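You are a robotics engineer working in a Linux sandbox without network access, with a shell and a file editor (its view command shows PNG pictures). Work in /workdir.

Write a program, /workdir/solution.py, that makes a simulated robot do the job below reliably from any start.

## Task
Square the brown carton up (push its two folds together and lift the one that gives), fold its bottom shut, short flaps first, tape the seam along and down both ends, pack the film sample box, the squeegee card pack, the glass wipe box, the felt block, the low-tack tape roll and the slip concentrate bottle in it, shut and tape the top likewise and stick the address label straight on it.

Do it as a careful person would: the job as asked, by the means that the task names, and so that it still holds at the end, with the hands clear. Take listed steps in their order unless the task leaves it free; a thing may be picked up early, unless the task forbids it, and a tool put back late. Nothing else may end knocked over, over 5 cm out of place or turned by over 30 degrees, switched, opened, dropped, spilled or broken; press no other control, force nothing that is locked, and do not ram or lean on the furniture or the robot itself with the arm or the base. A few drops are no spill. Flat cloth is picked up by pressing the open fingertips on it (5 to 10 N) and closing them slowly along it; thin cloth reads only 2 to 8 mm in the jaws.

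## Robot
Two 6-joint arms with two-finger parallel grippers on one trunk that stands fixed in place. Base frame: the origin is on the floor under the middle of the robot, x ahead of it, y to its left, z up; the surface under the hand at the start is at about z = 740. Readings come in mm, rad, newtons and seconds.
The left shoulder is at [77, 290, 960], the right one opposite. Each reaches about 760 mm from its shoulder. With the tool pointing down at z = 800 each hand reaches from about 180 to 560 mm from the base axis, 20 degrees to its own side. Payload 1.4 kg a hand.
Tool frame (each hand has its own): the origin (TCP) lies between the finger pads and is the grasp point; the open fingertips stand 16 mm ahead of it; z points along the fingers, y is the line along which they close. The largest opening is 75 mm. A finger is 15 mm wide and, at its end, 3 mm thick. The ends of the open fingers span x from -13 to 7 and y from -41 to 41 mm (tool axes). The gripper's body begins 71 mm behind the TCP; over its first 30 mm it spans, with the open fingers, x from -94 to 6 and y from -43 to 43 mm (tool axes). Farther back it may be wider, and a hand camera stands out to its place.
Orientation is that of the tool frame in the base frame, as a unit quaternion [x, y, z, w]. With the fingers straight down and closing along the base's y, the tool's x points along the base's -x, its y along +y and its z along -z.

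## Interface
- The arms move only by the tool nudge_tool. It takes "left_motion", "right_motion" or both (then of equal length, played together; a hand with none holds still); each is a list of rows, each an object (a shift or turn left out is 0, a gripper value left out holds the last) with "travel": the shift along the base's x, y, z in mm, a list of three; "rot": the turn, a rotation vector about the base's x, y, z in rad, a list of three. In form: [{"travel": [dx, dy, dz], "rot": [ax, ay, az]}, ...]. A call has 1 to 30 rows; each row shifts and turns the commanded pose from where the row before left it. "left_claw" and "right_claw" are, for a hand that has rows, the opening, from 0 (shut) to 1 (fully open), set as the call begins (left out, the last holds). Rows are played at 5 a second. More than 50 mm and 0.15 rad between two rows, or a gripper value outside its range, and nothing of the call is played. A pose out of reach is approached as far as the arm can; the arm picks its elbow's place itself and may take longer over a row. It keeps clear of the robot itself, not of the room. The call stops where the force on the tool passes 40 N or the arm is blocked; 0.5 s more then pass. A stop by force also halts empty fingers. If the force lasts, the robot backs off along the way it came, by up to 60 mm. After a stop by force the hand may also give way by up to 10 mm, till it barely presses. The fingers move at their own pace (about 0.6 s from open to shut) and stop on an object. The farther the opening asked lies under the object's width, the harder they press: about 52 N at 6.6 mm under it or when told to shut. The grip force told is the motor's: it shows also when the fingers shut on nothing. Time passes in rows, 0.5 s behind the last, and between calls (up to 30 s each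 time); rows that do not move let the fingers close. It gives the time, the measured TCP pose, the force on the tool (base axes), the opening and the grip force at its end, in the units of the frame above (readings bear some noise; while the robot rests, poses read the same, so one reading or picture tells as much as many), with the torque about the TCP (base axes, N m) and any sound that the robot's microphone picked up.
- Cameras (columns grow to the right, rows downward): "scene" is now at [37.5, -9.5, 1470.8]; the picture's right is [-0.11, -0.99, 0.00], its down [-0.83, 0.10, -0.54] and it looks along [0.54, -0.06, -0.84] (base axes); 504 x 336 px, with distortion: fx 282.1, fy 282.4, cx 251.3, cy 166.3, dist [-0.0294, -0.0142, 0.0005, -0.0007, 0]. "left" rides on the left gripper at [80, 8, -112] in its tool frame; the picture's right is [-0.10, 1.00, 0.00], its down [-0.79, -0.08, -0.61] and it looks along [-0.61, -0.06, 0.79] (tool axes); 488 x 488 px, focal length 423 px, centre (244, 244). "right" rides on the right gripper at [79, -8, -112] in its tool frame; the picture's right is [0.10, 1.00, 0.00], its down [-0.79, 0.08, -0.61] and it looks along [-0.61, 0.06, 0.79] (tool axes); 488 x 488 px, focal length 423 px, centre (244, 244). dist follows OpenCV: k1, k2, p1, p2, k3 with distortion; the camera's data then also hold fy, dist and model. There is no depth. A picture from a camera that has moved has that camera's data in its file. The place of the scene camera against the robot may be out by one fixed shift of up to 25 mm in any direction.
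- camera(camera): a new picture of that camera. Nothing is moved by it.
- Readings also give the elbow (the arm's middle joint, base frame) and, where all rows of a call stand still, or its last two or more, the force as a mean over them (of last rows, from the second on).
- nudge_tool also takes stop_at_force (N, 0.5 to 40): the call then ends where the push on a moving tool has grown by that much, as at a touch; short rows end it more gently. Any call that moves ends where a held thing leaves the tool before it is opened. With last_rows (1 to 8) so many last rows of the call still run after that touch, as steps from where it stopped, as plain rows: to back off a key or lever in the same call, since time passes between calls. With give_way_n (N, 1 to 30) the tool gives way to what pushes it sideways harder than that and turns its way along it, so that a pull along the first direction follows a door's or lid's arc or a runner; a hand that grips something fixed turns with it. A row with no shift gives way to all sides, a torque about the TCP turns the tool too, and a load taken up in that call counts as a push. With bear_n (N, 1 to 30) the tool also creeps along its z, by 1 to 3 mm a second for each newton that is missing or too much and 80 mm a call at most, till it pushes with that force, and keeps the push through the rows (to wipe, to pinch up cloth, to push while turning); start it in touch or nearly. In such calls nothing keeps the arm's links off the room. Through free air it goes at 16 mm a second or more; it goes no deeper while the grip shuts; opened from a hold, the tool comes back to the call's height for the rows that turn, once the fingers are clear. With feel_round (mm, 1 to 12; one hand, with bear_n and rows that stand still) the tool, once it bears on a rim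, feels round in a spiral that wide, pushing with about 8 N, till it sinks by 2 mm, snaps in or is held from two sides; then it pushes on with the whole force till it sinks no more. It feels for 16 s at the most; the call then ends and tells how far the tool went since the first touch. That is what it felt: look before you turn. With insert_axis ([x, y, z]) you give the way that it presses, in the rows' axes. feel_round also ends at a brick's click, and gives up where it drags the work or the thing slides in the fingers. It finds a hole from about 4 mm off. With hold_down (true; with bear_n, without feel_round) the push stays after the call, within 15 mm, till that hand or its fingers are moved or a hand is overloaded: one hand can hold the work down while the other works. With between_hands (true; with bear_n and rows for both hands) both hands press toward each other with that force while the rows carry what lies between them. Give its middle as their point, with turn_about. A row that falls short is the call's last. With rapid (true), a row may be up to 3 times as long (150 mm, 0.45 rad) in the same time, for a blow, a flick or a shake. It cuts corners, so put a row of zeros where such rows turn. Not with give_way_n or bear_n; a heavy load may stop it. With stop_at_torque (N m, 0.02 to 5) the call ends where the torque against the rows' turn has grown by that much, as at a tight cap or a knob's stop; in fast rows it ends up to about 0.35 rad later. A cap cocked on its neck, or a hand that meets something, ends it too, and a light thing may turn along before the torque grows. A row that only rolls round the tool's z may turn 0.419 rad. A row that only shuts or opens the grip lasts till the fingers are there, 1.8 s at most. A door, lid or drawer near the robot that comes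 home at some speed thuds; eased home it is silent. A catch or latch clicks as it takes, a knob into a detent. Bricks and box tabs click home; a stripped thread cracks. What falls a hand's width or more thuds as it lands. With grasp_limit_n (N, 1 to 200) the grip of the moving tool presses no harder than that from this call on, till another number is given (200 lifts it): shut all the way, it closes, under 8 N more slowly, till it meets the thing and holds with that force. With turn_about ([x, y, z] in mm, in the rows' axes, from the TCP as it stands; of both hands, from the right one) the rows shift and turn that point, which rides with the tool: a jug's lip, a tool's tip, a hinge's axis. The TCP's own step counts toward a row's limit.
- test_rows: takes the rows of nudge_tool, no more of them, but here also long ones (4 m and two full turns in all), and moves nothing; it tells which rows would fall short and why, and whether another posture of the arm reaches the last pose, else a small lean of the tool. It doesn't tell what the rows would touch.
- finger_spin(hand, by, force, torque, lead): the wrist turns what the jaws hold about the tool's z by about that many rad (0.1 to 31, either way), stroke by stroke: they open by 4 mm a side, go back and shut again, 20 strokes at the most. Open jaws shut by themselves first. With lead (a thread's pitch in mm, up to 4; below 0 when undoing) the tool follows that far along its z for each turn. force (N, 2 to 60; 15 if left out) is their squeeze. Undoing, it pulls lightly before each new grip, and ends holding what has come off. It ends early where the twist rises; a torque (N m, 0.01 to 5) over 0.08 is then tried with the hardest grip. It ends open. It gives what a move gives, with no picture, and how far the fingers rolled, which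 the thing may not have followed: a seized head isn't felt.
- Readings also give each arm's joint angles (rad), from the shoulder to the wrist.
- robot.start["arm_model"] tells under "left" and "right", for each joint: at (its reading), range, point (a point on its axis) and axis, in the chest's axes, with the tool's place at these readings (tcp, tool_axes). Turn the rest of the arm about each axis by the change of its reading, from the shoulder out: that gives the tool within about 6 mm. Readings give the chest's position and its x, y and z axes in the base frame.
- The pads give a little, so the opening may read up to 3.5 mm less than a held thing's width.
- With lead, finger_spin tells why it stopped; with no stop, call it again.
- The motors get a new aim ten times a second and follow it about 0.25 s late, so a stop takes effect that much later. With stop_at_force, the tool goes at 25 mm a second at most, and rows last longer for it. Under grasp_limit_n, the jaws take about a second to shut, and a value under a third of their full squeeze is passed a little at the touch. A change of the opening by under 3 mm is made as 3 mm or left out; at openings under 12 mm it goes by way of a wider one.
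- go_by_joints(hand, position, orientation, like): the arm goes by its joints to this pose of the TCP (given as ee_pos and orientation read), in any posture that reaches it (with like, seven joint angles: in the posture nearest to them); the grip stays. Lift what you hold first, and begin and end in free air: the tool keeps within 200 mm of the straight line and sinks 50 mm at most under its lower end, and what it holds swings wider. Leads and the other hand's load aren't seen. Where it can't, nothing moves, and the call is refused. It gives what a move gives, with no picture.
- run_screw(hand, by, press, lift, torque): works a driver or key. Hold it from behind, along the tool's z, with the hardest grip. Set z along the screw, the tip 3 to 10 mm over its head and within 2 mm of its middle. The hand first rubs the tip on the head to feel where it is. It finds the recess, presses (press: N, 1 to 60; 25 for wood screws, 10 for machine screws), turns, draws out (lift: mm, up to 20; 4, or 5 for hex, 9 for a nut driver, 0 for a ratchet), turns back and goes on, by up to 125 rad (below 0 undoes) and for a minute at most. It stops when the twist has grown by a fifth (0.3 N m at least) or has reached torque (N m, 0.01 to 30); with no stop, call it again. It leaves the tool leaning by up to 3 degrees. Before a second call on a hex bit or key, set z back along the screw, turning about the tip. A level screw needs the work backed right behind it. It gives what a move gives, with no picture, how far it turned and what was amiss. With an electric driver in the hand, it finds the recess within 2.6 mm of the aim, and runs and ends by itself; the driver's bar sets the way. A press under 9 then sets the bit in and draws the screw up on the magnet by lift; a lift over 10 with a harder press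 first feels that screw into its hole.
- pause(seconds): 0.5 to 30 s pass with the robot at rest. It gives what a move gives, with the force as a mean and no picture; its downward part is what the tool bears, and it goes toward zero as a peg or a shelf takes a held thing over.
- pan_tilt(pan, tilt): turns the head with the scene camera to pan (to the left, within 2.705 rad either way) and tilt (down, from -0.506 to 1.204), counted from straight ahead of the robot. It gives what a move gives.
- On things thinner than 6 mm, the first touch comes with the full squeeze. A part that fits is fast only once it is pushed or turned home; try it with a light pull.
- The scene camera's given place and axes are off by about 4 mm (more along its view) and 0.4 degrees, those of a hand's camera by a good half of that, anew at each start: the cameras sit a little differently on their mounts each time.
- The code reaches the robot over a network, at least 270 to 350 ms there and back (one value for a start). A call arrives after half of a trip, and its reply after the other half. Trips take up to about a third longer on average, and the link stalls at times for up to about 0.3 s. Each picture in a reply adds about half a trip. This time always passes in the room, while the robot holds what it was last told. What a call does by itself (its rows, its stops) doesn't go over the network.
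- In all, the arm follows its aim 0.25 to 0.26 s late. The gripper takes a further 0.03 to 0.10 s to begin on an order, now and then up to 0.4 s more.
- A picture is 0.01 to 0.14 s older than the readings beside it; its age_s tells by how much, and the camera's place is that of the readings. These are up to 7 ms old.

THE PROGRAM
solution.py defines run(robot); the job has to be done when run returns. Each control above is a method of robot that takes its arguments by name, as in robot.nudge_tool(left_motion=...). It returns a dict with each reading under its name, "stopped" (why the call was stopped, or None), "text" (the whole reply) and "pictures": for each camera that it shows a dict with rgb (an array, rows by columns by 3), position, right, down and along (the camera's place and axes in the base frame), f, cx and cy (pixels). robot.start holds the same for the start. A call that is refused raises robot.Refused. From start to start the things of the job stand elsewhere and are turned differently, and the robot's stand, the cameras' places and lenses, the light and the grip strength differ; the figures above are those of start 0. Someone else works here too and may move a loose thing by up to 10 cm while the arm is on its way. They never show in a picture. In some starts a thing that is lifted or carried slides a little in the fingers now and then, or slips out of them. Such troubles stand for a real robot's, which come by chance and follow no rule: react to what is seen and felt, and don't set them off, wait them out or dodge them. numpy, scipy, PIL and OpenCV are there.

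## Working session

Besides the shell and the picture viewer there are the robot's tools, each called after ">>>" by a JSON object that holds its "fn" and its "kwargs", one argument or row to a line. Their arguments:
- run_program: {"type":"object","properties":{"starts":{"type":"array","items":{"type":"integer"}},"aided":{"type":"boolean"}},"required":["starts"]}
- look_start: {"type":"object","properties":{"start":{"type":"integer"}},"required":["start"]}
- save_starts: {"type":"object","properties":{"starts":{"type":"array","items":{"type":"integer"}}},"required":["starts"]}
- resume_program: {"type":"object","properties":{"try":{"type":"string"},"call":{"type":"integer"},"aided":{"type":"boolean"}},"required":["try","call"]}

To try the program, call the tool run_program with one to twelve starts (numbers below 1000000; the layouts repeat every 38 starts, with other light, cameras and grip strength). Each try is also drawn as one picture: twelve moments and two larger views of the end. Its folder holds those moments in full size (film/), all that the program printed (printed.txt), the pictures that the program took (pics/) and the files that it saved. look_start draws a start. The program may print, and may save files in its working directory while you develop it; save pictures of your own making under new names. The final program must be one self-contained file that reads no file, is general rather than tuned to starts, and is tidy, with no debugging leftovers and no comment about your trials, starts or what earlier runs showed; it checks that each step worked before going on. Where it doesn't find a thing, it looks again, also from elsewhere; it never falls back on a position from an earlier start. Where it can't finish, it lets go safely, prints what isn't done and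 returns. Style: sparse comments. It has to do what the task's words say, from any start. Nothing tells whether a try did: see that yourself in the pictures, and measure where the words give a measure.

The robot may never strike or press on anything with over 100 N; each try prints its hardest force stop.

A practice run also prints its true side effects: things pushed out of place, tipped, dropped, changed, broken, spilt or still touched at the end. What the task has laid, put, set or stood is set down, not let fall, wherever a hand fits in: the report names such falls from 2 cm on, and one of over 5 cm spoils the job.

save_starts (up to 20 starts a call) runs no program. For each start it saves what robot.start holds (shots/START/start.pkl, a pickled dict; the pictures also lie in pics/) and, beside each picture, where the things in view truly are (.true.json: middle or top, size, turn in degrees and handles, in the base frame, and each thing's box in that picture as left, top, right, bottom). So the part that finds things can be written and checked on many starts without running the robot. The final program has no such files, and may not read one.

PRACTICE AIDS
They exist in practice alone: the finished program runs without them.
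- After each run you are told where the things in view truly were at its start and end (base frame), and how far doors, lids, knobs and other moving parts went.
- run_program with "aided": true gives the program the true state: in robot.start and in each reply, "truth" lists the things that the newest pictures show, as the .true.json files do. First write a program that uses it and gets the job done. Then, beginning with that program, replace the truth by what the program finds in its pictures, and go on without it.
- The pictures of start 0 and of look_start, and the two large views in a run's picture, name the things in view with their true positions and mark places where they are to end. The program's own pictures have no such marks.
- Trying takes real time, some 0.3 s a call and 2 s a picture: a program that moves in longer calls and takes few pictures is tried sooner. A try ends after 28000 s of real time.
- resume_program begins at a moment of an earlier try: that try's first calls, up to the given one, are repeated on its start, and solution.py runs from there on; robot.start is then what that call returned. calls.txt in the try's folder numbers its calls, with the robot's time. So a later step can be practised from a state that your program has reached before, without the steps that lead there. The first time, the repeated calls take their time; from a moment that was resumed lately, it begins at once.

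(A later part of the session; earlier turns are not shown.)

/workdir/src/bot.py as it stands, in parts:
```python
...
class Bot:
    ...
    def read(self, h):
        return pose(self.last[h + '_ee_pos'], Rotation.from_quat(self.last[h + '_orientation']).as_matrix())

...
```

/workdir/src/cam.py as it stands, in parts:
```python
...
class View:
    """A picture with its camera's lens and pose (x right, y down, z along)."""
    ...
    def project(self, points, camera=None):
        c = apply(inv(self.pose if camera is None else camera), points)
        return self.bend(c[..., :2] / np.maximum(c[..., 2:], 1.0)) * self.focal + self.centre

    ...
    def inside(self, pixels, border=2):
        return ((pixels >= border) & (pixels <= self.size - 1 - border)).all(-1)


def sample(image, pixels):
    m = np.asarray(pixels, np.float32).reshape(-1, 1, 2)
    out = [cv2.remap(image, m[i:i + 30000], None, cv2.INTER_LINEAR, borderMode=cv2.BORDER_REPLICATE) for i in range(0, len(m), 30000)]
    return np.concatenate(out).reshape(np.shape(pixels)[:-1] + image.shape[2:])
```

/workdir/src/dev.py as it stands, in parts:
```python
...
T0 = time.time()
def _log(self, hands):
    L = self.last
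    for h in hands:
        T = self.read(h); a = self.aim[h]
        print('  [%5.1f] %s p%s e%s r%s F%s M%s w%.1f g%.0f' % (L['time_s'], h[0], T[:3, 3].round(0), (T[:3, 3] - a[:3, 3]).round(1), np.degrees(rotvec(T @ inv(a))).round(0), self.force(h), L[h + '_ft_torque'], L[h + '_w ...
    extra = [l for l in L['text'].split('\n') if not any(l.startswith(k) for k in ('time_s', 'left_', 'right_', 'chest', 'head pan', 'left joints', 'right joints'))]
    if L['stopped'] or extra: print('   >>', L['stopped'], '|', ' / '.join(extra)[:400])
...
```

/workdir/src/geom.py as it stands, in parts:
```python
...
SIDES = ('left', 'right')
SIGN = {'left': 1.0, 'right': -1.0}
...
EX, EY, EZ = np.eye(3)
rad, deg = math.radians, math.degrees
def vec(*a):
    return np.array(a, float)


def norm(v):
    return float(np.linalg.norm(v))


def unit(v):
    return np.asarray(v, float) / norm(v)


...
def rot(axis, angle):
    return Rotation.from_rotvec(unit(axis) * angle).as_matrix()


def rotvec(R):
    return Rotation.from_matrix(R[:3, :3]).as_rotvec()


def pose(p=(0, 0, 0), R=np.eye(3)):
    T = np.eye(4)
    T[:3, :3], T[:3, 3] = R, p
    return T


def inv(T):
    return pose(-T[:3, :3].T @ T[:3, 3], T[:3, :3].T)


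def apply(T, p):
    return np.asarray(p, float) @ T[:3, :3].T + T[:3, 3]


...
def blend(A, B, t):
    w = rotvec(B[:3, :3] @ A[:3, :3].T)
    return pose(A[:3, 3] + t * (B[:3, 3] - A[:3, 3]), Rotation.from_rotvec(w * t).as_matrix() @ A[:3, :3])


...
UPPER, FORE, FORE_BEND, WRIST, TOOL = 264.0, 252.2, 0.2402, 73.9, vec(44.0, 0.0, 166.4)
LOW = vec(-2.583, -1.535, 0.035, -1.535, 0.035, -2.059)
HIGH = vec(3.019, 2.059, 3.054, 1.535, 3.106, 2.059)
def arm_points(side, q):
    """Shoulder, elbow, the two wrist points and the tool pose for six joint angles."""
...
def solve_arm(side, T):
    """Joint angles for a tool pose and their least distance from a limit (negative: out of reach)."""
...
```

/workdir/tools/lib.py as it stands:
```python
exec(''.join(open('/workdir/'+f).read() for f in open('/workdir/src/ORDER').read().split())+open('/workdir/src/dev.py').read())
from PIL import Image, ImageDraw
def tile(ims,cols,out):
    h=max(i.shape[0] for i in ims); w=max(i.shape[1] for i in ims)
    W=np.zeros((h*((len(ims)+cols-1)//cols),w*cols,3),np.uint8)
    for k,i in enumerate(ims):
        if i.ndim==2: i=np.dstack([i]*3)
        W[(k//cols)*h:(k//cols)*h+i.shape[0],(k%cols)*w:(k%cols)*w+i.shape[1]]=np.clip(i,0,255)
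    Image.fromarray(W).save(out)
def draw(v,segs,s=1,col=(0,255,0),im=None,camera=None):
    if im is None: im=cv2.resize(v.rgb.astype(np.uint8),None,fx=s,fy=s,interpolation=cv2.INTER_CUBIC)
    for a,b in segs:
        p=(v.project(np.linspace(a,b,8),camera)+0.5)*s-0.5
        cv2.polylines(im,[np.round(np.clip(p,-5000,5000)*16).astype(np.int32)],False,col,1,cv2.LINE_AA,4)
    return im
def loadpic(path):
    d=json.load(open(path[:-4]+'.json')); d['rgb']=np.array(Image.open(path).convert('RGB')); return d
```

View /workdir/v/b.png

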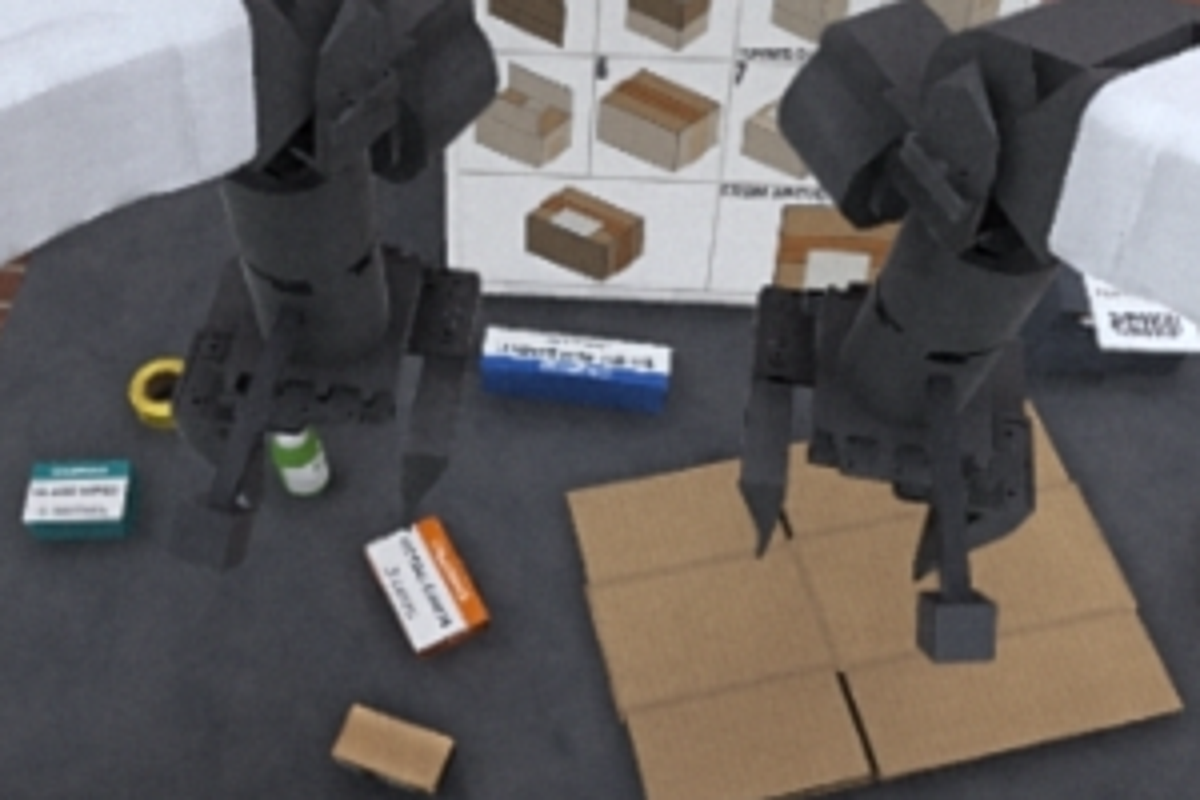

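```bash
cd /workdir; cat > /tmp/fitcal.py <<'E'
exec(open('/workdir/tools/lib.py').read())
def model(g):
    zl,zb,hl,hs,ex,fl=g
    def z(x): return zl+(zb-zl)*min(1,(x+110)/150)
    S=[]  # a,b,outward,kind
    def add(a,b,o,k): S.append((vec(*a,z(a[0])),vec(*b,z(b[0])),vec(*o,0),k))
    add((-110-ex,-42),(-110-ex,42),(-1,0),0); add((260+ex,-45),(260+ex,45),(1,0),0)
    for s in (-1,1):
        add((-100,s*hs),(32,s*hs),(0,s),0); add((50,s*hl),(250,s*hl),(0,s),0)
        add((-110+fl,s*55),(-110+fl,s*115),(-1,0),0); add((260-0.5,s*58),(260-0.5,s*120),(1,0),0)
        add((40,s*55),(40,s*115),(1,0),1)
        add((-100,s*46.8),(32,s*46.8),(0,s),2); add((50,s*50.5),(250,s*50.5),(0,s),2)
    add((40,-40),(40,40),(1,0),2)
    P=[];N=[];Tn=[];K=[];I=[]
    for i,(a,b,o,k) in enumerate(S):
        n=int(np.hypot(*(a-b)[:2])/7)
        for t in np.linspace(0,1,n): P.append(a+(b-a)*t);N.append(o);Tn.append(unit(b-a));K.append(k);I.append(i)
    return map(np.array,(P,N,Tn,K,I))
def gmask(ims):
    sat=np.abs(ims[...,0]-ims[...,2]).max(0)
    return cv2.dilate(cv2.morphologyEx((sat<45).astype(np.uint8),cv2.MORPH_OPEN,np.ones((5,5))),np.ones((9,9)))
def measure(v,cam,P,N,Tn,K,mask,rng):
    p=v.project(P,cam); t=v.project(P+Tn,cam)-p; t/=np.linalg.norm(t,axis=1,keepdims=True)
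    n=np.stack([-t[:,1],t[:,0]],1); n*=np.sign(((v.project(P+N,cam)-p)*n).sum(1))[:,None]
    s=np.arange(-rng-5,rng+5.01,0.5)
    G=p[:,None,None]+n[:,None,None]*s[None,:,None,None]+t[:,None,None]*np.arange(-3,3.1,1.5)[None,None,:,None]
    prof=sample(v.rgb[...,0].copy(),G).mean(2); bad=(sample(mask.astype(np.float32),G).max(2)>0)|~v.inside(G[:,:,2])
    d=-ndimage.gaussian_filter1d(prof,1.6,axis=1,order=1)*2*np.clip(np.roll(prof,3,1)/170,0,1)**2
    l=ndimage.gaussian_filter1d(prof,4,axis=1,order=2)*4
    sc=np.where(K[:,None]==0,d,l); sc[bad]=0; sc[:,:10]=0; sc[:,-10:]=0
    k=sc.argmax(1); ii=np.arange(len(k)); m=sc[ii,k]
    ok=(m>np.array([8,3,0.5])[K])&(k>10)&(k<len(s)-11)&~bad[ii,np.clip(k+4,0,len(s)-1)]&~bad[ii,np.clip(k-4,0,len(s)-1)]
    k=np.clip(k,1,len(s)-2); a,b,c=sc[ii,k-1],sc[ii,k],sc[ii,k+1]
    off=s[k]+0.25*(a-c)/np.minimum(a-2*b+c,-1e-6)
    return p+n*off[:,None],n,ok
def dpose(x): return pose(x[:3],Rotation.from_rotvec(x[3:]/300).as_matrix())
g0=[7.5,12.8,126,122.3,0,3]
res=[];ims=[];allr=[]
for run in sys.argv[1:]:
  C,data=pickle.load(open(f'/workdir/runs/{run}/cal.pkl','rb'))
  F=pose(vec(*C['centre'][:2],740),rot(EZ,rad(C['yaw'])))
  P,N,Tn,K,I=model(g0); P=apply(F,P); N=N@F[:3,:3].T; Tn=Tn@F[:3,:3].T
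  for h in SIDES:
    D=[d for d in data if d['h']==h]; mask=gmask(np.array([d['pic']['rgb'] for d in D]).astype(np.float32))
    for d in D:
        v=View(d['pic']); x=np.zeros(6)
        for rng,fs in ((30,5),(16,3),(8,1.5),(4,0.6),(3,0.4)):
            q,n,ok=measure(v,v.pose@dpose(x),P,N,Tn,K,mask,rng)
            if rng>10: ok&=K<2
            f=lambda x:np.r_[((v.project(P[ok],v.pose@dpose(x))-q[ok])*n[ok]).sum(1),x*(0.15 if rng>10 else 0.01)]
            o=optimize.least_squares(f,x,loss='cauchy',f_scale=fs); x=o.x
        r=f(x)[:-6]; sd=np.sqrt(np.diag(np.linalg.inv(o.jac.T@o.jac)))*0.5
        res.append(dict(run=run,h=h,last=d['last'],cam=v.pose,true=v.pose@dpose(x),n=ok.sum(),mad=np.median(abs(r)),sd=sd,aim=d['aim']))
        allr+=list(zip(I[ok],r))
pickle.dump(res,open('/workdir/v/calres.pkl','wb'))
print([ (r['n'].item(),round(float(r['mad']),2)) for r in res[::6]])
allr=np.array(allr); print([round(float(np.median(allr[allr[:,0]==i,1])),2) for i in range(I.max()+1)])
E
time python3 /tmp/fitcal.py 006_start2 006_start20 006_start15
cat > /tmp/b.py <<'E'
exec(open('/workdir/tools/lib.py').read())
res=pickle.load(open('/workdir/v/calres.pkl','rb'))
for run in sorted({r['run'] for r in res}):
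  for h in SIDES:
    R=[r for r in res if r['run']==run and r['h']==h and r['mad']<0.5 and r['n']>90]
    E=[];
    for r in R:
        L=r['last']; T=pose(L[h+'_ee_pos'],Rotation.from_quat(L[h+'_orientation']).as_matrix())
        Tt=r['true']@inv(r['cam'])@T
        E.append(np.r_[Tt[:3,3]-T[:3,3],np.degrees(rotvec(Tt@inv(T)))])
    E=np.array(E); print(run,h,len(R),'mean',E.mean(0),'sd',E.std(0),'fit sd',np.median([r['sd'] for r in R],0))
E
python3 /tmp/b.py
```

```text
[(213, 0.22), (168, 0.29), (216, 0.23), (194, 0.13), (170, 0.27), (202, 0.16), (170, 0.23), (170, 0.18), (206, 0.12), (171, 0.14), (199, 0.21), (163, 0.18), (198, 0.19), (131, 0.18), (185, 0.22), (193, 0.16), (168, 0.16), (182, 0.17), (192, 0.11), (183, 0.16), (204, 0.23), (189, 0.17), (171, 0.12), (156, 0.12), (211, 0.15), (213, 0.11), (210, 0.11), (219, 0.13), (149, 0.2), (183, 0.15)]
[-0.06, -0.01, 0.08, -0.11, 0.12, 0.82, -0.2, 0.21, -0.04, -0.04, -0.02, 0.12, 1.06, -0.15, 0.23, -0.08, 0.41]
006_start15 left 30 mean [ 3.5 -0.9 -5.1  0.9 -0.2 -2.4] sd [2.5 2.9 2.  1.  1.  0.4] fit sd [0.7 0.6 0.3 0.5 0.6 0.3]
006_start15 right 30 mean [ 3.7 -6.  -3.4  0.4  1.9  0.3] sd [2.1 3.  3.4 0.7 0.5 0.5] fit sd [0.7 0.7 0.3 0.5 0.6 0.2]
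006_start2 left 30 mean [-0.7  2.9 -0.5 -1.2  1.1  2. ] sd [1.5 1.7 3.5 0.7 0.8 0.8] fit sd [0.7 0.7 0.4 0.5 0.5 0.4]
006_start2 right 30 mean [ 1.2 -1.  -1.4 -0.   0.1 -0.7] sd [2.2 2.3 1.3 0.5 0.7 0.3] fit sd [0.7 0.7 0.4 0.5 0.5 0.2]
006_start20 left 30 mean [-4.1 -1.6  1.1 -2.8  0.2  0.8] sd [2.8 3.8 4.4 0.2 0.9 0.8] fit sd [0.7 0.7 0.3 0.5 0.5 0.4]
006_start20 right 30 mean [-2.5  2.3  1.2  1.7 -3.   0.8] sd [3.8 5.4 2.9 1.  1.7 0.5] fit sd [0.7 0.7 0.3 0.4 0.5 0.3]
real	0m10.125s
user	0m9.921s
sys	0m0.384s
```

```bash
cd /workdir; cat > /tmp/b.py <<'E'
exec(open('/workdir/tools/lib.py').read())
res=pickle.load(open('/workdir/v/calres.pkl','rb'))
def grav(h,q):
    def U(q):
        s,e,w,p,T=arm_points(h,q)
        return 9.81e-3*(1.2*(s+e)[2]/2+1.0*(e+w)[2]/2+0.45*w[2]+0.4*p[2]+0.7*apply(T,(-38,0,-95))[2])
    return np.array([(U(q+np.eye(6)[j]*1e-4)-U(q))/1e-4 for j in range(6)])
def dpose(x): return pose(x[:3],Rotation.from_rotvec(np.radians(x[3:])).as_matrix())
np.set_printoptions(precision=2)
for run in sorted({r['run'] for r in res}):
  for h in SIDES:
    R=[r for r in res if r['run']==run and r['h']==h]
    Q=[];G=[];X=[]
    for r in R:
        L=r['last']; T=pose(L[h+'_ee_pos'],Rotation.from_quat(L[h+'_orientation']).as_matrix())
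        q=solve_arm(h,T)[0]; Q.append(q); G.append(grav(h,q)); X.append(inv(T)@r['cam'])
    for mode in (0,1,2,3):
        def f(x):
            o=[]
            for r,q,g,Xc in zip(R,Q,G,X):
                dq=x[:6]+(mode>0)*x[12:18]*g+(mode>1)*x[18:24]*np.tanh(g/0.03)
                Tp=(dpose(x[24:30]) if mode>2 else np.eye(4))@arm_points(h,q+np.radians(dq))[4]@Xc@dpose(x[6:12])
                e=inv(r['true'])@Tp
                o+=[e[:3,3],np.degrees(rotvec(e))*5]
            return np.r_[np.concatenate(o),x[6:9]/2,x[9:12]/0.25,x[:6]*0.1,x[12:24]*0.3,x[24:27]*0.3,x[27:]*2]
        o=optimize.least_squares(f,np.zeros(30)); e=o.fun[:6*len(R)].reshape(-1,6)
        print(run[4:],h,mode,'rms',np.sqrt((e**2).mean(0)),'off',o.x[:6],'c',o.x[13:18] if mode else '','b',o.x[19:24] if mode>1 else '', o.x[24:] if mode>2 else '')
print(np.array(G).min(0),np.array(G).max(0))
E
python3 /tmp/b.py
```

```text
start15 left 0 rms [1.4  1.65 1.13 1.2  1.47 1.1 ] off [-0.23  0.6  -0.64  0.77 -0.34 -3.09] c  b  
start15 left 1 rms [1.36 1.62 1.07 1.22 1.43 1.  ] off [-0.21  0.75 -1.54  0.67 -0.33 -3.06] c [ 0.02 -0.18 -0.31  0.09 -1.12] b  
start15 left 2 rms [1.4  1.62 1.01 1.17 1.25 0.97] off [-0.2   0.65 -1.08  0.65 -0.33 -3.04] c [ 0.01 -0.11  0.04  0.98 -0.53] b [-0.07  0.12 -0.22 -0.22 -0.04] 
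start15 left 3 rms [1.15 1.38 0.77 0.99 0.9  0.74] off [-1.28  0.16  0.    0.16 -0.8  -3.11] c [-0.02 -0.08 -0.12  0.07 -0.01] b [-0.02 -0.   -0.19 -0.15 -0.04] [ 7.39  0.63 -0.61  0.15 -0.56 -0.85]
start15 right 0 rms [2.29 3.82 2.09 2.32 1.88 1.18] off [-1.59  0.8  -1.2   2.14 -1.97 -1.37] c  b  
start15 right 1 rms [2.21 3.7  2.12 2.27 1.8  1.1 ] off [-1.6   1.19 -2.78  2.03 -1.99 -1.39] c [ 0.04 -0.31 -0.25 -0.58 -2.97] b  
start15 right 2 rms [2.29 3.71 2.03 2.15 1.71 1.05] off [-1.62  1.15 -1.57  2.08 -2.   -1.43] c [ 0.06 -0.1   0.48 -0.59 -0.25] b [-0.13  0.18 -0.32  0.04 -0.16] 
start15 right 3 rms [1.55 2.34 1.55 1.26 0.97 1.1 ] off [-1.18 -0.72  0.38  1.36 -1.52 -0.33] c [-0.08 -0.03 -0.46 -0.5   0.25] b [ 0.08 -0.04 -0.16 -0.13 -0.17] [ 8.22 -2.   -0.05  0.18 -0.16  0.91]
start2 left 0 rms [1.6  1.23 1.48 0.94 1.37 0.97] off [-0.7  -0.25  0.89 -0.86 -1.23  2.23] c  b  
start2 left 1 rms [1.5  1.29 1.19 0.94 1.23 0.96] off [-0.7  -0.86 -0.01 -1.01 -1.25  2.26] c [-0.06 -0.18 -0.64 -0.17  2.47] b  
start2 left 2 rms [1.47 1.26 1.17 0.88 1.16 0.98] off [-0.68 -0.74  0.09 -1.1  -1.25  2.29] c [-0.06 -0.16 -0.26  0.35  0.89] b [ 0.08 -0.01 -0.26 -0.14  0.12] 
start2 left 3 rms [1.13 0.98 1.09 0.76 1.   0.86] off [-0.98  0.39 -0.46 -0.84 -1.51  2.37] c [-0.03 -0.09 -0.31 -0.29  0.19] b [-0.04  0.05 -0.2  -0.08  0.12] [ 2.95  3.53  1.    0.01 -0.46 -0.26]
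start2 right 0 rms [2.12 2.65 1.38 2.02 1.72 1.05] off [-0.2   0.09  0.09 -0.05  0.14  0.75] c  b  
start2 right 1 rms [2.06 2.65 1.41 1.96 1.51 1.03] off [-0.2   0.42 -0.14 -0.06  0.16  0.75] c [ 0.04 -0.04 -0.24  0.34 -3.66] b  
start2 right 2 rms [2.11 2.64 1.38 1.82 1.37 1.09] off [-0.21  0.34 -0.05 -0.01  0.19  0.75] c [ 0.04 -0.02  0.18  1.38 -0.84] b [-0.04  0.01 -0.19 -0.33 -0.14] 
start2 right 3 rms [1.97 2.53 1.36 1.53 1.23 0.92] off [-0.95  1.02 -0.3  -0.03  0.16  0.94] c [ 0.02 -0.04 -0.12 -0.3  -0.82] b [-0.11  0.03 -0.17 -0.22 -0.07] [ 7.77  1.71  2.19  0.29 -0.81  0.96]
start20 left 0 rms [2.64 2.07 1.43 1.73 2.25 1.71] off [-0.15 -1.42  2.82 -3.43 -2.18  0.98] c  b  
start20 left 1 rms [2.53 2.12 1.35 1.58 1.77 1.52] off [-0.16 -2.33  0.83 -3.64 -2.27  1.03] c [-0.08 -0.42 -0.86 -0.55  7.87] b  
start20 left 2 rms [2.46 2.1  1.4  1.59 1.54 1.47] off [-0.15 -2.05  1.08 -3.75 -2.26  1.04] c [-0.08 -0.35 -0.38 -0.1  -0.79] b [ 0.23 -0.12 -0.3  -0.16  0.43] 
start20 left 3 rms [0.88 1.21 0.7  0.77 0.64 1.05] off [-0.84 -0.32  0.16 -2.6  -2.94  0.4 ] c [-0.04 -0.12 -0.39 -1.68 -0.6 ] b [ 0.04 -0.02 -0.21  0.13  0.21] [-1.96  0.57  0.64  0.03 -0.38  0.25]
start20 right 0 rms [3.95 3.46 2.25 1.76 2.29 1.06] off [-0.14 -1.82  3.75 -5.15 -1.56 -1.3 ] c  b  
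start20 right 1 rms [4.04 3.04 1.83 1.42 2.22 1.25] off [-0.08 -2.67  3.15 -5.02 -1.5  -1.19] c [-0.12 -0.12 -1.03  0.93  4.27] b  
start20 right 2 rms [4.01 3.04 1.8  1.44 2.19 1.32] off [-0.07 -2.44  2.89 -5.05 -1.47 -1.19] c [-0.13 -0.11 -1.16  1.51 -0.44] b [ 0.27 -0.32  0.03 -0.16  0.27] 
start20 right 3 rms [1.32 1.18 0.92 0.83 0.93 0.8 ] off [-1.04  0.64 -0.42 -2.88 -2.01 -1.71] c [-0.02 -0.04 -0.76 -1.44 -0.21] b [-0.07  0.05 -0.02 -0.05 -0.06] [ 2.39 -2.19  0.69 -0.02 -1.12  0.23]
[ 0.   -9.55 -5.57 -0.53 -0.45 -0.02] [ 0.   -1.93 -2.16  0.43  0.37  0.02]
```

```bash
cd /workdir; sed -i "s/aim=d\['aim'\]))/aim=d['aim'],H=o.jac.T@o.jac))/; s/add((260-0.5,s\*58),(260-0.5,s\*120)/add((260-1.5,s*58),(260-1.5,s*120)/" /tmp/fitcal.py; python3 /tmp/fitcal.py 006_start2 006_start20 006_start15 | tail -1; cp /tmp/fitcal.py tools/fitcal.py
cat > /tmp/b.py <<'E'
exec(open('/workdir/tools/lib.py').read())
res=pickle.load(open('/workdir/v/calres.pkl','rb'))
def grav(h,q):
    def U(q):
        s,e,w,p,T=arm_points(h,q)
        return 9.81e-3*(1.2*(s+e)[2]/2+1.0*(e+w)[2]/2+0.45*w[2]+0.4*p[2]+0.7*apply(T,(-38,0,-95))[2])
    return np.array([(U(q+np.eye(6)[j]*1e-4)-U(q))/1e-4 for j in range(6)])
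def tw(E): return np.r_[E[:3,3],rotvec(E)*300]
def dpose(x): return pose(x[:3],Rotation.from_rotvec(x[3:]/300).as_matrix())
np.set_printoptions(precision=2)
sets=[]
for run in sorted({r['run'] for r in res}):
  for h in SIDES:
    R=[r for r in res if r['run']==run and r['h']==h]; rows=[]; qp=None
    for r in R:
        L=r['last']; T=pose(L[h+'_ee_pos'],Rotation.from_quat(L[h+'_orientation']).as_matrix())
        q=solve_arm(h,T)[0]; g=grav(h,q); X=inv(T)@r['cam']; C=r['cam']; qa=solve_arm(h,r['aim'])[0]
        J=np.array([tw(inv(C)@arm_points(h,q+np.eye(6)[j]*1e-4)[4]@X)/1e-4*rad(1) for j in range(6)]).T
        B=np.array([tw(inv(C)@dpose(np.eye(6)[j]*1e-2)@C)/1e-2 for j in range(6)]).T
        s,e,w,p,_=arm_points(h,q); Lk=np.array([np.r_[C[:3,:3].T@unit(d),0,0,0] for d in (e-s,w-e,p-w)]).T
        mv=np.sign(q-qp) if qp is not None else np.zeros(6); qp=q
        blocks=dict(off=J*2,cam=np.diag([2,2,2,1.3,1.3,1.3]),base=B*np.array([3,3,3,2,2,2]),grav=J*g*np.array([.1,.1,.2,.5,.5,.5]),back=J*np.tanh(g/0.03)*0.2,gain=J*(q-vec(0,0,1.57,0,1.57,0))*0.5,
            sin=np.hstack([J*np.sin(q),J*np.cos(q)])*0.5,sin2=np.hstack([J*np.sin(2*q),J*np.cos(2*q)])*0.3,link=Lk*2,dirn=J*mv*0.2,err=J*np.degrees(qa-q)*0.3)
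        W=np.linalg.cholesky(np.linalg.inv(np.linalg.inv(r['H'])*0.6**2+np.diag([.3,.3,.3,.3,.3,.3])**2)).T
        rows.append((blocks,tw(inv(C)@r['true']),W,X))
    sets.append(rows)
def cv(keys,show=False):
    chi=[];tc=[]
    for rows in sets:
        A=[np.hstack([b[k] for k in keys]) for b,_,_,_ in rows]
        WA=np.array([r[2]@a for r,a in zip(rows,A)]); Wy=np.array([r[2]@r[1] for r in rows])
        H=np.einsum('nij,nik->jk',WA,WA)+np.eye(A[0].shape[1]); g=np.einsum('nij,ni->j',WA,Wy)
        for i,r in enumerate(rows):
            x=np.linalg.solve(H-WA[i].T@WA[i],g-WA[i].T@Wy[i]); chi.append(((Wy[i]-WA[i]@x)**2).mean())
            e=r[1]-A[i]@x; tc.append(norm(apply(dpose(e),inv(r[3])[:3,3])-inv(r[3])[:3,3]))
        if show:
            x=np.linalg.solve(H,g); i=0; o=''
            for k in keys:
                n=rows[0][0][k].shape[1]
                if k in show: o+=' %s %s'%(k,x[i:i+n])
                i+=n
            print(o)
    return '%s chi %.2f tcp med %.2f p90 %.2f'%(keys,np.median(chi),np.median(tc),np.percentile(tc,90))
base=['off','cam']
print(cv(base))
for it in range(5):
    c=sorted([(float(cv(base+[k]).split('chi ')[1].split()[0]),k) for k in sets[0][0][0] if k not in base]); print(c); base.append(c[0][1]); print(cv(base))
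cv(base,show=base)
E
python3 /tmp/b.py
```

```text
[-0.06, -0.04, 0.08, -0.11, 0.12, 0.34, -0.21, 0.21, -0.04, -0.05, -0.02, 0.12, 0.62, -0.17, 0.23, -0.08, 0.38]
['off', 'cam'] chi 8.58 tcp med 2.66 p90 5.12
[(3.98, 'base'), (6.26, 'link'), (6.3, 'sin'), (6.54, 'grav'), (6.59, 'gain'), (6.68, 'sin2'), (6.82, 'dirn'), (7.11, 'err'), (7.8, 'back')]
['off', 'cam', 'base'] chi 3.98 tcp med 1.69 p90 3.10
[(2.17, 'dirn'), (2.53, 'err'), (3.25, 'grav'), (3.28, 'sin2'), (3.42, 'gain'), (3.46, 'back'), (3.46, 'sin'), (3.63, 'link')]
['off', 'cam', 'base', 'dirn'] chi 2.17 tcp med 1.37 p90 3.03
[(1.45, 'grav'), (1.5, 'back'), (1.58, 'sin'), (1.6, 'sin2'), (1.72, 'gain'), (1.79, 'link'), (2.32, 'err')]
['off', 'cam', 'base', 'dirn', 'grav'] chi 1.45 tcp med 1.17 p90 2.85
[(1.26, 'sin'), (1.27, 'back'), (1.28, 'sin2'), (1.39, 'link'), (1.4, 'gain'), (1.42, 'err')]
['off', 'cam', 'base', 'dirn', 'grav', 'sin'] chi 1.26 tcp med 1.22 p90 2.82
[(1.25, 'link'), (1.28, 'back'), (1.31, 'sin2'), (1.33, 'gain'), (1.36, 'err')]
['off', 'cam', 'base', 'dirn', 'grav', 'sin', 'link'] chi 1.25 tcp med 1.16 p90 2.82
 off [-0.77 -0.27  0.06  0.12 -0.45 -1.55] cam [ 0.6   0.4   1.2  -0.43  0.97  0.75] base [ 3.76 -0.74 -1.47  0.09 -1.85 -2.46] dirn [-0.8  -0.15 -0.03 -0.19 -0.25 -0.32] grav [ 0.   -0.94 -0.1  -0.68 -0.99 -0.01] sin [ 0.14 -0.84 -0.05  0.1   0.16 -0.    0.44  1.09  0.22  0.46  0.1   0.15] link [ 0.26 -0.84 -0.22]
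 off [-0.48 -0.28 -0.17  0.57 -0.84 -0.15] cam [ 0.39 -0.45  1.08 -1.29 -0.38 -0.3 ] base [ 3.28 -1.07 -0.06  0.26 -0.58  1.95] dirn [-0.78 -0.27 -0.14 -0.32 -0.2  -0.28] grav [ 0.   -0.54 -0.58 -1.44 -0.42 -0.31] sin [ 0.09  0.22  0.47  0.43  0.22 -0.13 -0.22  0.15 -0.5  -0.17  0.52 -0.17] link [ 0.02 -0.21 -0.21]
 off [-0.76  0.12  0.13 -0.41 -0.85  1.2 ] cam [-0.15 -0.79  0.    0.65  1.21  0.7 ] base [ 2.8   0.78 -0.36 -0.14 -1.97 -1.62] dirn [-0.79 -0.18 -0.1  -0.1  -0.17 -0.21] grav [-0.   -0.25 -0.21 -0.95 -0.2   0.19] sin [ 0.25  0.13 -0.32 -0.12  0.26 -0.02  0.56  0.29  0.39  0.15  0.72  0.05] link [ 0.44 -0.59  0.46]
 off [-0.38  0.18  0.41 -0.43  0.11  0.56] cam [ 0.33 -0.28  1.79 -0.48 -0.12 -0.18] base [ 3.67  0.38  0.01  0.73 -2.55  2.43] dirn [-0.82 -0.23 -0.01 -0.1  -0.06 -0.17] grav [ 0.   -0.38  0.03 -0.68 -0.86 -0.29] sin [-0.08 -0.95  0.16  0.29 -0.1  -0.09 -0.05  0.41  1.13  1.45  0.46 -0.21] link [ 0.75  1.36 -1.23]
 off [-0.52 -0.25  0.29 -1.54 -1.5   0.2 ] cam [ 0.33  0.73  0.08  0.86 -0.42 -0.52] base [-0.16  0.6  -0.53  0.27 -1.28  0.29] dirn [-0.79 -0.22 -0.15 -0.33 -0.26 -0.25] grav [ 0.   -0.56 -0.3  -1.64 -0.51 -0.16] sin [-0.15 -0.2  -0.53  1.01  0.17  0.15  0.55  0.51  0.3   0.55  0.7   0.09] link [-0.08 -0.03 -0.09]
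 off [-0.45  0.42  0.14 -1.8  -0.95 -0.8 ] cam [-0.1   0.97  1.8  -0.25 -0.37 -0.38] base [ 0.98 -0.97 -0.16 -0.17 -2.81  0.44] dirn [-0.63  0.05 -0.04 -0.22 -0.09 -0.29] grav [-0.    0.26 -0.36 -1.03 -1.42 -0.05] sin [ 0.03  0.1  -0.4   0.1   0.01 -0.03  0.17  0.12  0.79  0.39  0.52 -0.05] link [-0.    0.16 -1.18]
```

```bash
cd /workdir; cat > /tmp/c.py <<'E'
exec(open('/workdir/tools/lib.py').read())
res=pickle.load(open('/workdir/v/calres.pkl','rb'))
def grav(h,q):
    def U(q):
        s,e,w,p,T=arm_points(h,q)
        return 9.81e-3*(1.2*(s+e)[2]/2+1.0*(e+w)[2]/2+0.45*w[2]+0.4*p[2]+0.7*apply(T,(-38,0,-95))[2])
    return np.array([(U(q+np.eye(6)[j]*1e-4)-U(q))/1e-4 for j in range(6)])
np.set_printoptions(precision=2)
for run in sorted({r['run'] for r in res}):
  for h in SIDES:
    R=[r for r in res if r['run']==run and r['h']==h]
    Q=np.array([solve_arm(h,pose(r['last'][h+'_ee_pos'],Rotation.from_quat(r['last'][h+'_orientation']).as_matrix()))[0] for r in R])
    A=np.array([solve_arm(h,r['aim'])[0] for r in R]); G=np.array([grav(h,q) for q in Q])
    E=np.degrees(Q-A)[1:]; M=np.degrees(np.diff(A,axis=0)); o=[]
    for j in range(6):
        k=abs(M[:,j])>3; X=np.c_[np.ones(k.sum()),np.sign(M[k,j])]; c=np.linalg.lstsq(X,E[k,j],rcond=None)[0]
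        o.append('%.2f%+.2f(%.2f)'%(*c,(E[k,j]-X@c).std()))
    print(run,h,o)
for j in (0,1,2,3): print(j,sorted([(round(float(m),0),round(float(e),2),round(float(g),1)) for m,e,g in zip(M[:,j],E[:,j],G[1:,j])]))
E
python3 /tmp/c.py
```

```text
006_start15 left ['0.05-0.26(0.14)', '0.09-0.66(0.16)', '0.15-0.56(0.26)', '-0.11-0.43(0.24)', '0.06-0.48(0.18)', '-0.03-0.50(0.21)']
006_start15 right ['-0.04-0.26(0.15)', '-0.00-0.56(0.20)', '0.18-0.53(0.31)', '-0.03-0.37(0.39)', '-0.05-0.43(0.16)', '0.05-0.39(0.24)']
006_start2 left ['-0.12-0.35(0.15)', '0.17-0.59(0.34)', '-0.08-0.47(0.57)', '0.02-0.37(0.50)', '-0.07-0.54(0.18)', '0.00-0.42(0.27)']
006_start2 right ['-0.06-0.17(0.14)', '-0.09-0.55(0.30)', '0.14-0.51(0.32)', '0.07-0.35(0.26)', '0.08-0.57(0.20)', '-0.02-0.32(0.19)']
006_start20 left ['0.00-0.25(0.08)', '0.18-0.73(0.25)', '-0.08-0.54(0.38)', '0.09-0.46(0.47)', '0.07-0.61(0.19)', '-0.09-0.60(0.22)']
006_start20 right ['-0.05-0.21(0.11)', '-0.06-0.50(0.19)', '0.15-0.60(0.23)', '-0.04-0.26(0.18)', '0.01-0.55(0.20)', '0.08-0.36(0.18)']
0 [(-26.0, 0.21, 0.0), (-21.0, 0.21, 0.0), (-20.0, 0.07, 0.0), (-20.0, 0.19, 0.0), (-15.0, 0.28, 0.0), (-13.0, -0.09, 0.0), (-13.0, 0.06, 0.0), (-8.0, 0.2, 0.0), (-8.0, 0.26, 0.0), (-7.0, 0.13, 0.0), (-6.0, 0.29, 0.0), (-3.0, 0.12, 0.0), (-3.0, 0.13, 0.0), (-3.0, 0.24, 0.0), (-2.0, 0.37, 0.0), (4.0, -0.08, 0.0), (5.0, -0.15, 0.0), (9.0, -0.34, 0.0), (11.0, -0.04, 0.0), (13.0, -0.27, 0.0), (15.0, -0.24, 0.0), (18.0, -0.4, 0.0), (18.0, -0.28, 0.0), (19.0, -0.49, 0.0), (20.0, -0.34, 0.0), (21.0, -0.15, 0.0), (22.0, -0.2, 0.0), (36.0, -0.33, 0.0), (46.0, -0.33, 0.0)]
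1 [(-57.0, 0.27, -1.9), (-30.0, 0.66, -5.6), (-25.0, 0.7, -6.6), (-24.0, 0.48, -3.4), (-22.0, 0.38, -3.5), (-15.0, 0.3, -5.7), (-12.0, 0.11, -4.7), (-12.0, 0.59, -4.7), (-11.0, 0.27, -3.6), (-10.0, 0.41, -3.0), (-5.0, 0.65, -5.9), (-3.0, 0.45, -5.2), (-2.0, 0.3, -4.6), (0.0, 0.7, -9.5), (2.0, -0.3, -2.6), (4.0, -0.43, -4.3), (4.0, -0.41, -3.9), (7.0, -0.37, -7.8), (7.0, -0.28, -7.3), (10.0, -0.81, -9.1), (10.0, -0.75, -5.7), (12.0, -0.56, -4.6), (14.0, -0.77, -8.9), (16.0, -0.61, -9.0), (16.0, -0.39, -5.9), (21.0, -0.89, -7.2), (22.0, -0.76, -6.9), (34.0, -0.24, -5.1), (42.0, -0.58, -6.5)]
2 [(-49.0, 1.09, -4.2), (-30.0, 0.87, -4.4), (-28.0, 0.48, -5.6), (-26.0, 0.3, -5.0), (-22.0, 0.37, -5.0), (-18.0, 1.14, -4.6), (-17.0, 1.03, -5.0), (-12.0, 0.53, -4.7), (-11.0, 0.75, -4.8), (-9.0, 0.81, -5.0), (-6.0, 1.04, -5.1), (-3.0, 0.41, -2.2), (-3.0, 0.95, -4.8), (-1.0, 0.88, -4.4), (0.0, -0.15, -5.1), (0.0, 0.03, -4.9), (5.0, -0.46, -5.2), (5.0, -0.4, -5.3), (5.0, -0.3, -5.1), (5.0, 0.03, -5.0), (6.0, -0.49, -4.7), (6.0, -0.4, -4.4), (11.0, -0.54, -4.5), (12.0, -0.5, -4.9), (16.0, -0.55, -5.0), (17.0, -0.66, -4.8), (28.0, -0.6, -5.1), (54.0, -0.48, -5.1), (65.0, -0.58, -5.5)]
3 [(-40.0, 0.11, -0.3), (-36.0, 0.06, -0.5), (-23.0, 0.28, -0.1), (-19.0, 0.41, -0.3), (-18.0, 0.22, -0.1), (-10.0, 0.26, -0.4), (-9.0, -0.03, 0.3), (-9.0, 0.44, -0.0), (-8.0, 0.34, 0.1), (-6.0, 0.24, 0.1), (-5.0, 0.12, -0.2), (-2.0, 0.06, -0.1), (-1.0, -0.12, 0.1), (-1.0, -0.03, -0.3), (0.0, -0.12, 0.1), (1.0, -1.08, 0.1), (1.0, -0.65, -0.1), (1.0, -0.38, 0.3), (3.0, -0.59, -0.1), (4.0, -0.56, 0.3), (4.0, -0.36, -0.1), (5.0, -0.34, 0.0), (8.0, -0.06, 0.3), (12.0, -0.44, 0.0), (18.0, -0.05, 0.0), (20.0, -0.14, -0.5), (24.0, -0.55, 0.3), (25.0, -0.01, 0.1), (36.0, -0.54, 0.3)]
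```

```bash
cd /workdir
cat > src/bot.py <<'E'


# ---------------------------------------------------------------- motion

class Trouble(Exception):
    pass


LAG = np.radians([0.25, 0.6, 0.55, 0.35, 0.5, 0.4])
PLAY = np.radians([0.16, 0.04, 0.02, 0.04, 0.04, 0.05])
FLEX = np.radians([0.0, -0.04, -0.06, -0.5, -0.3, -0.1])
SKEW_SPREAD = np.r_[np.radians([1.5, 1.5, 1.5, 2.5, 2.5, 2.5]), np.radians([0.04, 0.08, 0.3, 0.3]),
                    4, 4, 4, np.radians([0.5] * 3), 2, 2, 2, np.radians([0.25] * 3)]


def small(x):
    return pose(x[:3], Rotation.from_rotvec(x[3:6]).as_matrix())


def twist(T):
    return np.r_[T[:3, 3], rotvec(T)]


def joint_axes(side, q):
    s = SIGN[side]
    shoulder, elbow, wrist, palm, T = arm_points(side, q)
    t = vec(s * math.sin(q[0]), math.cos(q[0]), 0)
    axes = np.array([-s * EZ, t, t, t, s * unit(np.cross(palm - wrist, t)), -s * T[:3, 2]])
    return np.array([vec(60, s * 300, 960), shoulder, elbow, wrist, palm, palm]), axes, T


def torques(side, q, point, force):
    """Joint torques (N m) made by a force at a point."""
    origins, axes, _ = joint_axes(side, q)
    return (np.cross(point - origins, force) * axes).sum(1) / 1000


def own_weight(side, q):
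    shoulder, elbow, wrist, palm, T = arm_points(side, q)
    origins, axes, _ = joint_axes(side, q)
    total = np.zeros(6)
    for count, mass, point in ((2, 1.2, (shoulder + elbow) / 2), (3, 1.0, (elbow + wrist) / 2), (4, 0.45, wrist),
                               (5, 0.4, palm), (6, 0.7, apply(T, (-38, 0, -95)))):
        total[:count] += (np.cross(point - origins, -9.81e-3 * mass * EZ) * axes).sum(1)[:count]
    return total


class Arm:
    """One arm: what it was told, and how its true pose differs from its readings."""

    def __init__(self, side, reading):
        self.side = side
        self.skew = np.zeros(len(SKEW_SPREAD))
        self.sent = reading
        self.way = np.zeros(6)
        self.trim = np.zeros(6)
        self.load = None
        self.aim = self.true(reading)

    def carried(self, q):
        if self.load is None:
            return np.zeros(6)
        weight, centre = self.load
        return torques(self.side, q, apply(arm_points(self.side, q)[4], centre), -weight * EZ)

    def bent(self, q, skew, way):
        flex = FLEX + np.r_[0, skew[6:10], 0]
        return skew[:6] - flex * (own_weight(self.side, q) + self.carried(q)) - PLAY * way

    def mount(self, skew):
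        foot = pose((60, SIGN[self.side] * 300, 960))
        return foot @ small(skew[10:16]) @ inv(foot)

    def true(self, reading, skew=None, way=None):
        skew, way = self.skew if skew is None else skew, self.way if way is None else way
        q = solve_arm(self.side, reading)[0]
        bent = arm_points(self.side, q + self.bent(q, skew, way))[4]
        return self.mount(skew) @ bent @ inv(arm_points(self.side, q)[4]) @ reading

    def joints(self, T):
        """Motor angles that bring the tool truly to T, and their distance from the limits."""
        q, margin = solve_arm(self.side, inv(self.mount(self.skew)) @ T)
        reach = min(q[2] - FORE_BEND - 0.15, margin if q[2] <= FORE_BEND + 1e-6 else 9)
        q = q - self.bent(q, self.skew, self.way)
        return q, float(min((q - LOW).min(), (HIGH - q).min(), reach))

    def reached(self, q):
        return self.true(arm_points(self.side, q)[4])

    def order(self, before, T):
        """The pose to command for a step from before to T, with friction and load allowed for."""
        q = self.joints(T)[0]
        self.way = np.clip(self.way + (q - self.joints(before)[0]) / rad(0.15), -1, 1)
        q = self.joints(T)[0]
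        q = q + LAG * self.way + self.trim - self.carried(q) / STIFFNESS
        return arm_points(self.side, np.clip(q, LOW + 0.012, HIGH - 0.012))[4]


STIFFNESS = vec(80, 80, 80, 10, 10, 10)


class Bot:
    """Both arms, moved in true base coordinates."""

    def __init__(self, robot):
        self.robot = robot
        self.last = robot.start
        self.arm = {h: Arm(h, self.reading(h)) for h in SIDES}

    def reading(self, h):
        return pose(self.last[h + '_ee_pos'], Rotation.from_quat(self.last[h + '_orientation']).as_matrix())

    def at(self, h):
        return self.arm[h].true(self.reading(h))

    def aim(self, h):
        return self.arm[h].aim

    def width(self, h):
        return self.last[h + '_width']

    def error(self, h):
        return self.at(h)[:3, 3] - self.aim(h)[:3, 3]

    def push(self, h, point=None):
        """The outer force on the tool, from how far the joints stand off their aims."""
        arm = self.arm[h]
        q = solve_arm(h, self.reading(h))[0]
        off = (q - solve_arm(h, arm.sent)[0] + LAG * arm.way) * STIFFNESS - arm.carried(q)
        point = self.at(h)[:3, 3] if point is None else point
        J = np.column_stack([torques(h, q, point, e) for e in np.eye(3)])
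        noise = LAG * STIFFNESS
        return np.linalg.lstsq(J / noise[:, None], off / noise, rcond=None)[0]

    def move(self, left=None, right=None, speed=180.0, spin=0.6, claw=None, rest=0, **options):
        """Play lists of poses, both hands in step; returns why it stopped early, or None."""
        paths = {h: [p] if isinstance(p, np.ndarray) else list(p) for h, p in zip(SIDES, (left, right)) if p is not None}
        for h in claw or {}:
            paths.setdefault(h, [self.aim(h)])
        tracks = {h: [self.aim(h)] for h in paths}
        for k in range(max(len(p) for p in paths.values())):
            ends = {h: (tracks[h][-1], p[min(k, len(p) - 1)]) for h, p in paths.items()}
            n = max(max(norm(b[:3, 3] - a[:3, 3]) / speed, norm(rotvec(b @ inv(a))) / spin) for a, b in ends.values())
            n = max(1, math.ceil(5 * n - 1e-6))
            for h, (a, b) in ends.items():
                tracks[h] += [blend(a, b, (i + 1) / n) for i in range(n)]
        for h, t in tracks.items():
            t += [t[-1]] * rest
            worst = min((self.arm[h].joints(T) for T in t), key=lambda a: a[1])
            if worst[1] < 0.02: print('  !! margin', h, round(worst[1], 2), [round(float(a), 2) for a in worst[0]]) #DEV
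        count = len(next(iter(tracks.values()))) - 1
        chunk = math.ceil(count / math.ceil(count / 26))
        for i in range(0, count, chunk):
            stop = self.play({h: t[i:i + chunk + 1] for h, t in tracks.items()}, claw or {}, options)
            if stop:
                return stop
        return None

    def play(self, tracks, claw, options):
        orders = {h: [self.arm[h].sent] + [self.arm[h].order(a, b) for a, b in zip(t, t[1:])] for h, t in tracks.items()}
        rows = {h: [] for h in tracks}
        for k in range(len(next(iter(tracks.values()))) - 1):
            steps = {h: (o[k + 1][:3, 3] - o[k][:3, 3], rotvec(o[k + 1] @ inv(o[k]))) for h, o in orders.items()}
            n = max(1, math.ceil(max(max(norm(d) / 49.5, norm(w) / 0.149) for d, w in steps.values())))
            for h, (d, w) in steps.items():
                rows[h] += [{'travel': (d / n).tolist(), 'rot': (w / n).tolist()}] * n
        for h, t in tracks.items():
            self.arm[h].aim, self.arm[h].sent = t[-1], orders[h][-1]
        for i in range(0, len(next(iter(rows.values()))), 30):
            call = {h + '_motion': r[i:i + 30] for h, r in rows.items()}
            call.update({h + '_claw': float(np.clip(w / 75.0, 0, 1)) for h, w in claw.items()})
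            self.last = self.robot.nudge_tool(**call, **options)
            self.log(tracks) #DEV
            if self.last['stopped'] or 'out of reach' in self.last['text']:
                for h in tracks:
                    self.resync(h)
                return self.last['stopped'] or 'out of reach'
        return None

    def resync(self, h):
        arm = self.arm[h]
        arm.sent, arm.way, arm.trim = self.reading(h), np.zeros(6), np.zeros(6)
        arm.aim = self.at(h)

    def settle(self, *hands, within=1.5, tries=3):
        """In free air: trim the orders till the hands are where they were sent."""
        for _ in range(tries):
            off = [h for h in hands if norm(self.error(h)) > within]
            if not off:
                break
            for h in off:
                arm = self.arm[h]
                arm.trim = np.clip(arm.trim + 0.8 * (arm.joints(arm.aim)[0] - solve_arm(h, self.reading(h))[0]), -0.15, 0.15)
            self.move(**{h: self.aim(h) for h in off})

    def swing(self, left=None, right=None, **options):
        """Go to poses along straight lines in joint space."""
        ends = {h: (self.arm[h].joints(self.aim(h))[0], self.arm[h].joints(T)[0])
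                for h, T in zip(SIDES, (left, right)) if T is not None}
        n = 1
        for h, (a, b) in ends.items():
            Ts = [arm_points(h, a + (b - a) * t)[4] for t in np.linspace(0, 1, 9)]
            n = max([n] + [math.ceil(8 * max(norm(B[:3, 3] - A[:3, 3]) / 36, norm(rotvec(B @ inv(A))) / 0.12)) for A, B in zip(Ts, Ts[1:])])
        paths = {h: [self.arm[h].reached(a + (b - a) * (i + 1) / n) for i in range(n)] for h, (a, b) in ends.items()}
        for h, T in zip(SIDES, (left, right)):
            if T is not None:
                paths[h][-1] = T
        return self.move(**paths, **{'speed': 240, 'spin': 0.74, **options})
E
python3 - <<'E'
s=open('/workdir/src/dev.py').read()
a=s.index("def _log"); b=s.index("Bot.log")
s=s[:a]+'''QUIET = [False]
def _log(self, hands):
    L = self.last
    for h in hands:
        if QUIET[0]: break
        T = self.at(h); a = self.aim(h)
        print('  [%.1f] %s p%s e%s r%s F%s w%.1f' % (L['time_s'], h[0], T[:3, 3].round(0).astype(int), (T[:3, 3] - a[:3, 3]).round(1), np.degrees(rotvec(T @ inv(a))).round(0).astype(int), self.push(h), L[h + '_width']))
    extra = [l for l in L['text'].split('\\n') if not any(l.startswith(k) for k in ('time_s', 'left_', 'right_', 'chest', 'head pan', 'left joints', 'right joints'))]
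    if L['stopped'] or extra: print('   >> [%.1f]' % L['time_s'], ' / '.join(extra)[:300])
'''+s[b:]
open('/workdir/src/dev.py','w').write(s)
E
cat > /tmp/c.py <<'E'
exec(open('/workdir/tools/lib.py').read())
res=pickle.load(open('/workdir/v/calres.pkl','rb'))
np.set_printoptions(precision=2)
q=vec(.3,.4,1.2,.8,1.9,.5)
for h in SIDES:
    p=arm_points(h,q)[4][:3,3]; F=vec(1,2,3)
    print(torques(h,q,p,F),np.array([(arm_points(h,q+np.eye(6)[j]*1e-5)[4][:3,3]-p)@F/1e-2 for j in range(6)]),own_weight(h,q))
out={}
for run in sorted({r['run'] for r in res}):
  for h in SIDES:
    R=[r for r in res if r['run']==run and r['h']==h]; rows=[]; qp=None
    for r in R:
        L=r['last']; T=pose(L[h+'_ee_pos'],Rotation.from_quat(L[h+'_orientation']).as_matrix()); q=solve_arm(h,T)[0]
        way=np.sign(q-qp) if qp is not None else np.zeros(6); qp=q
        W=np.linalg.cholesky(np.linalg.inv(np.linalg.inv(r['H'])*0.6**2+np.eye(6)*0.4**2)).T*vec(1,1,1,300,300,300)
        rows.append((T,way,inv(T)@r['cam'],r['true'],W))
    arm=Arm(h,T)
    f=lambda x:np.concatenate([W@twist(inv(Ct)@arm.true(T,x*SKEW_SPREAD,way)@X@small((x*SKEW_SPREAD)[16:])) for T,way,X,Ct,W in rows]+[x])
    o=optimize.least_squares(f,np.zeros(22),max_nfev=4,diff_step=None); print(run,h,(o.fun**2).mean().round(2),o.x)
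    out[run[9:],h]=o.x*SKEW_SPREAD
pickle.dump(out,open('/workdir/v/skew.pkl','wb'))
E
python3 /tmp/c.py
```

```text
[-1.09 -1.41 -1.19 -0.47  0.43 -0.06] [-1.09 -1.41 -1.19 -0.47  0.43 -0.06] [ 0.    8.97  5.79  0.83 -0.1  -0.  ]
[ 0.86 -1.3  -1.37 -0.71 -0.23  0.11] [ 0.86 -1.3  -1.37 -0.71 -0.23  0.11] [ 0.    8.97  5.79  0.83 -0.1  -0.  ]
006_start15 left 1.0 [-0.22  0.15 -0.08  0.06 -0.35 -1.22 -0.41 -0.98  0.14 -1.6   0.99 -0.76 -0.21 -0.12 -1.92  0.07  0.58  0.21  1.46 -0.24  0.96  0.68]
006_start15 right 1.72 [-0.16 -0.36 -0.09  0.5  -0.62 -0.14 -0.62 -1.17 -0.44 -1.53  2.58 -0.97 -0.19  0.35 -0.56 -0.05  0.36 -0.3   0.65 -1.2  -0.34 -0.29]
006_start2 left 0.95 [-0.36  0.2  -0.11 -0.28 -0.63  0.98 -0.43  0.    0.13 -1.61 -0.43  0.84 -0.05 -0.14 -1.68  0.12 -0.16 -1.04  0.25  0.61  1.16  0.74]
006_start2 right 1.41 [ 0.13  0.36  0.12 -0.09  0.07  0.46  0.05  0.14 -0.67 -1.8   0.57 -0.44  0.02  0.46 -2.    0.04  0.33  0.22  0.67 -0.38  0.03 -0.08]
006_start20 left 0.71 [-0.59 -0.43 -0.03 -0.96 -1.17  0.21 -0.56 -0.93 -0.1  -1.36 -2.27  0.19 -0.12  0.52 -0.84  0.2   0.36  0.49  0.55  0.89 -0.55 -0.57]
006_start20 right 1.23 [-0.37  0.31 -0.2  -1.29 -0.76 -0.62  0.15 -0.22 -0.6  -2.08 -3.53 -0.49  0.47 -0.17 -1.95 -0.12 -0.07  1.04  1.7  -0.28 -0.38 -0.33]
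```

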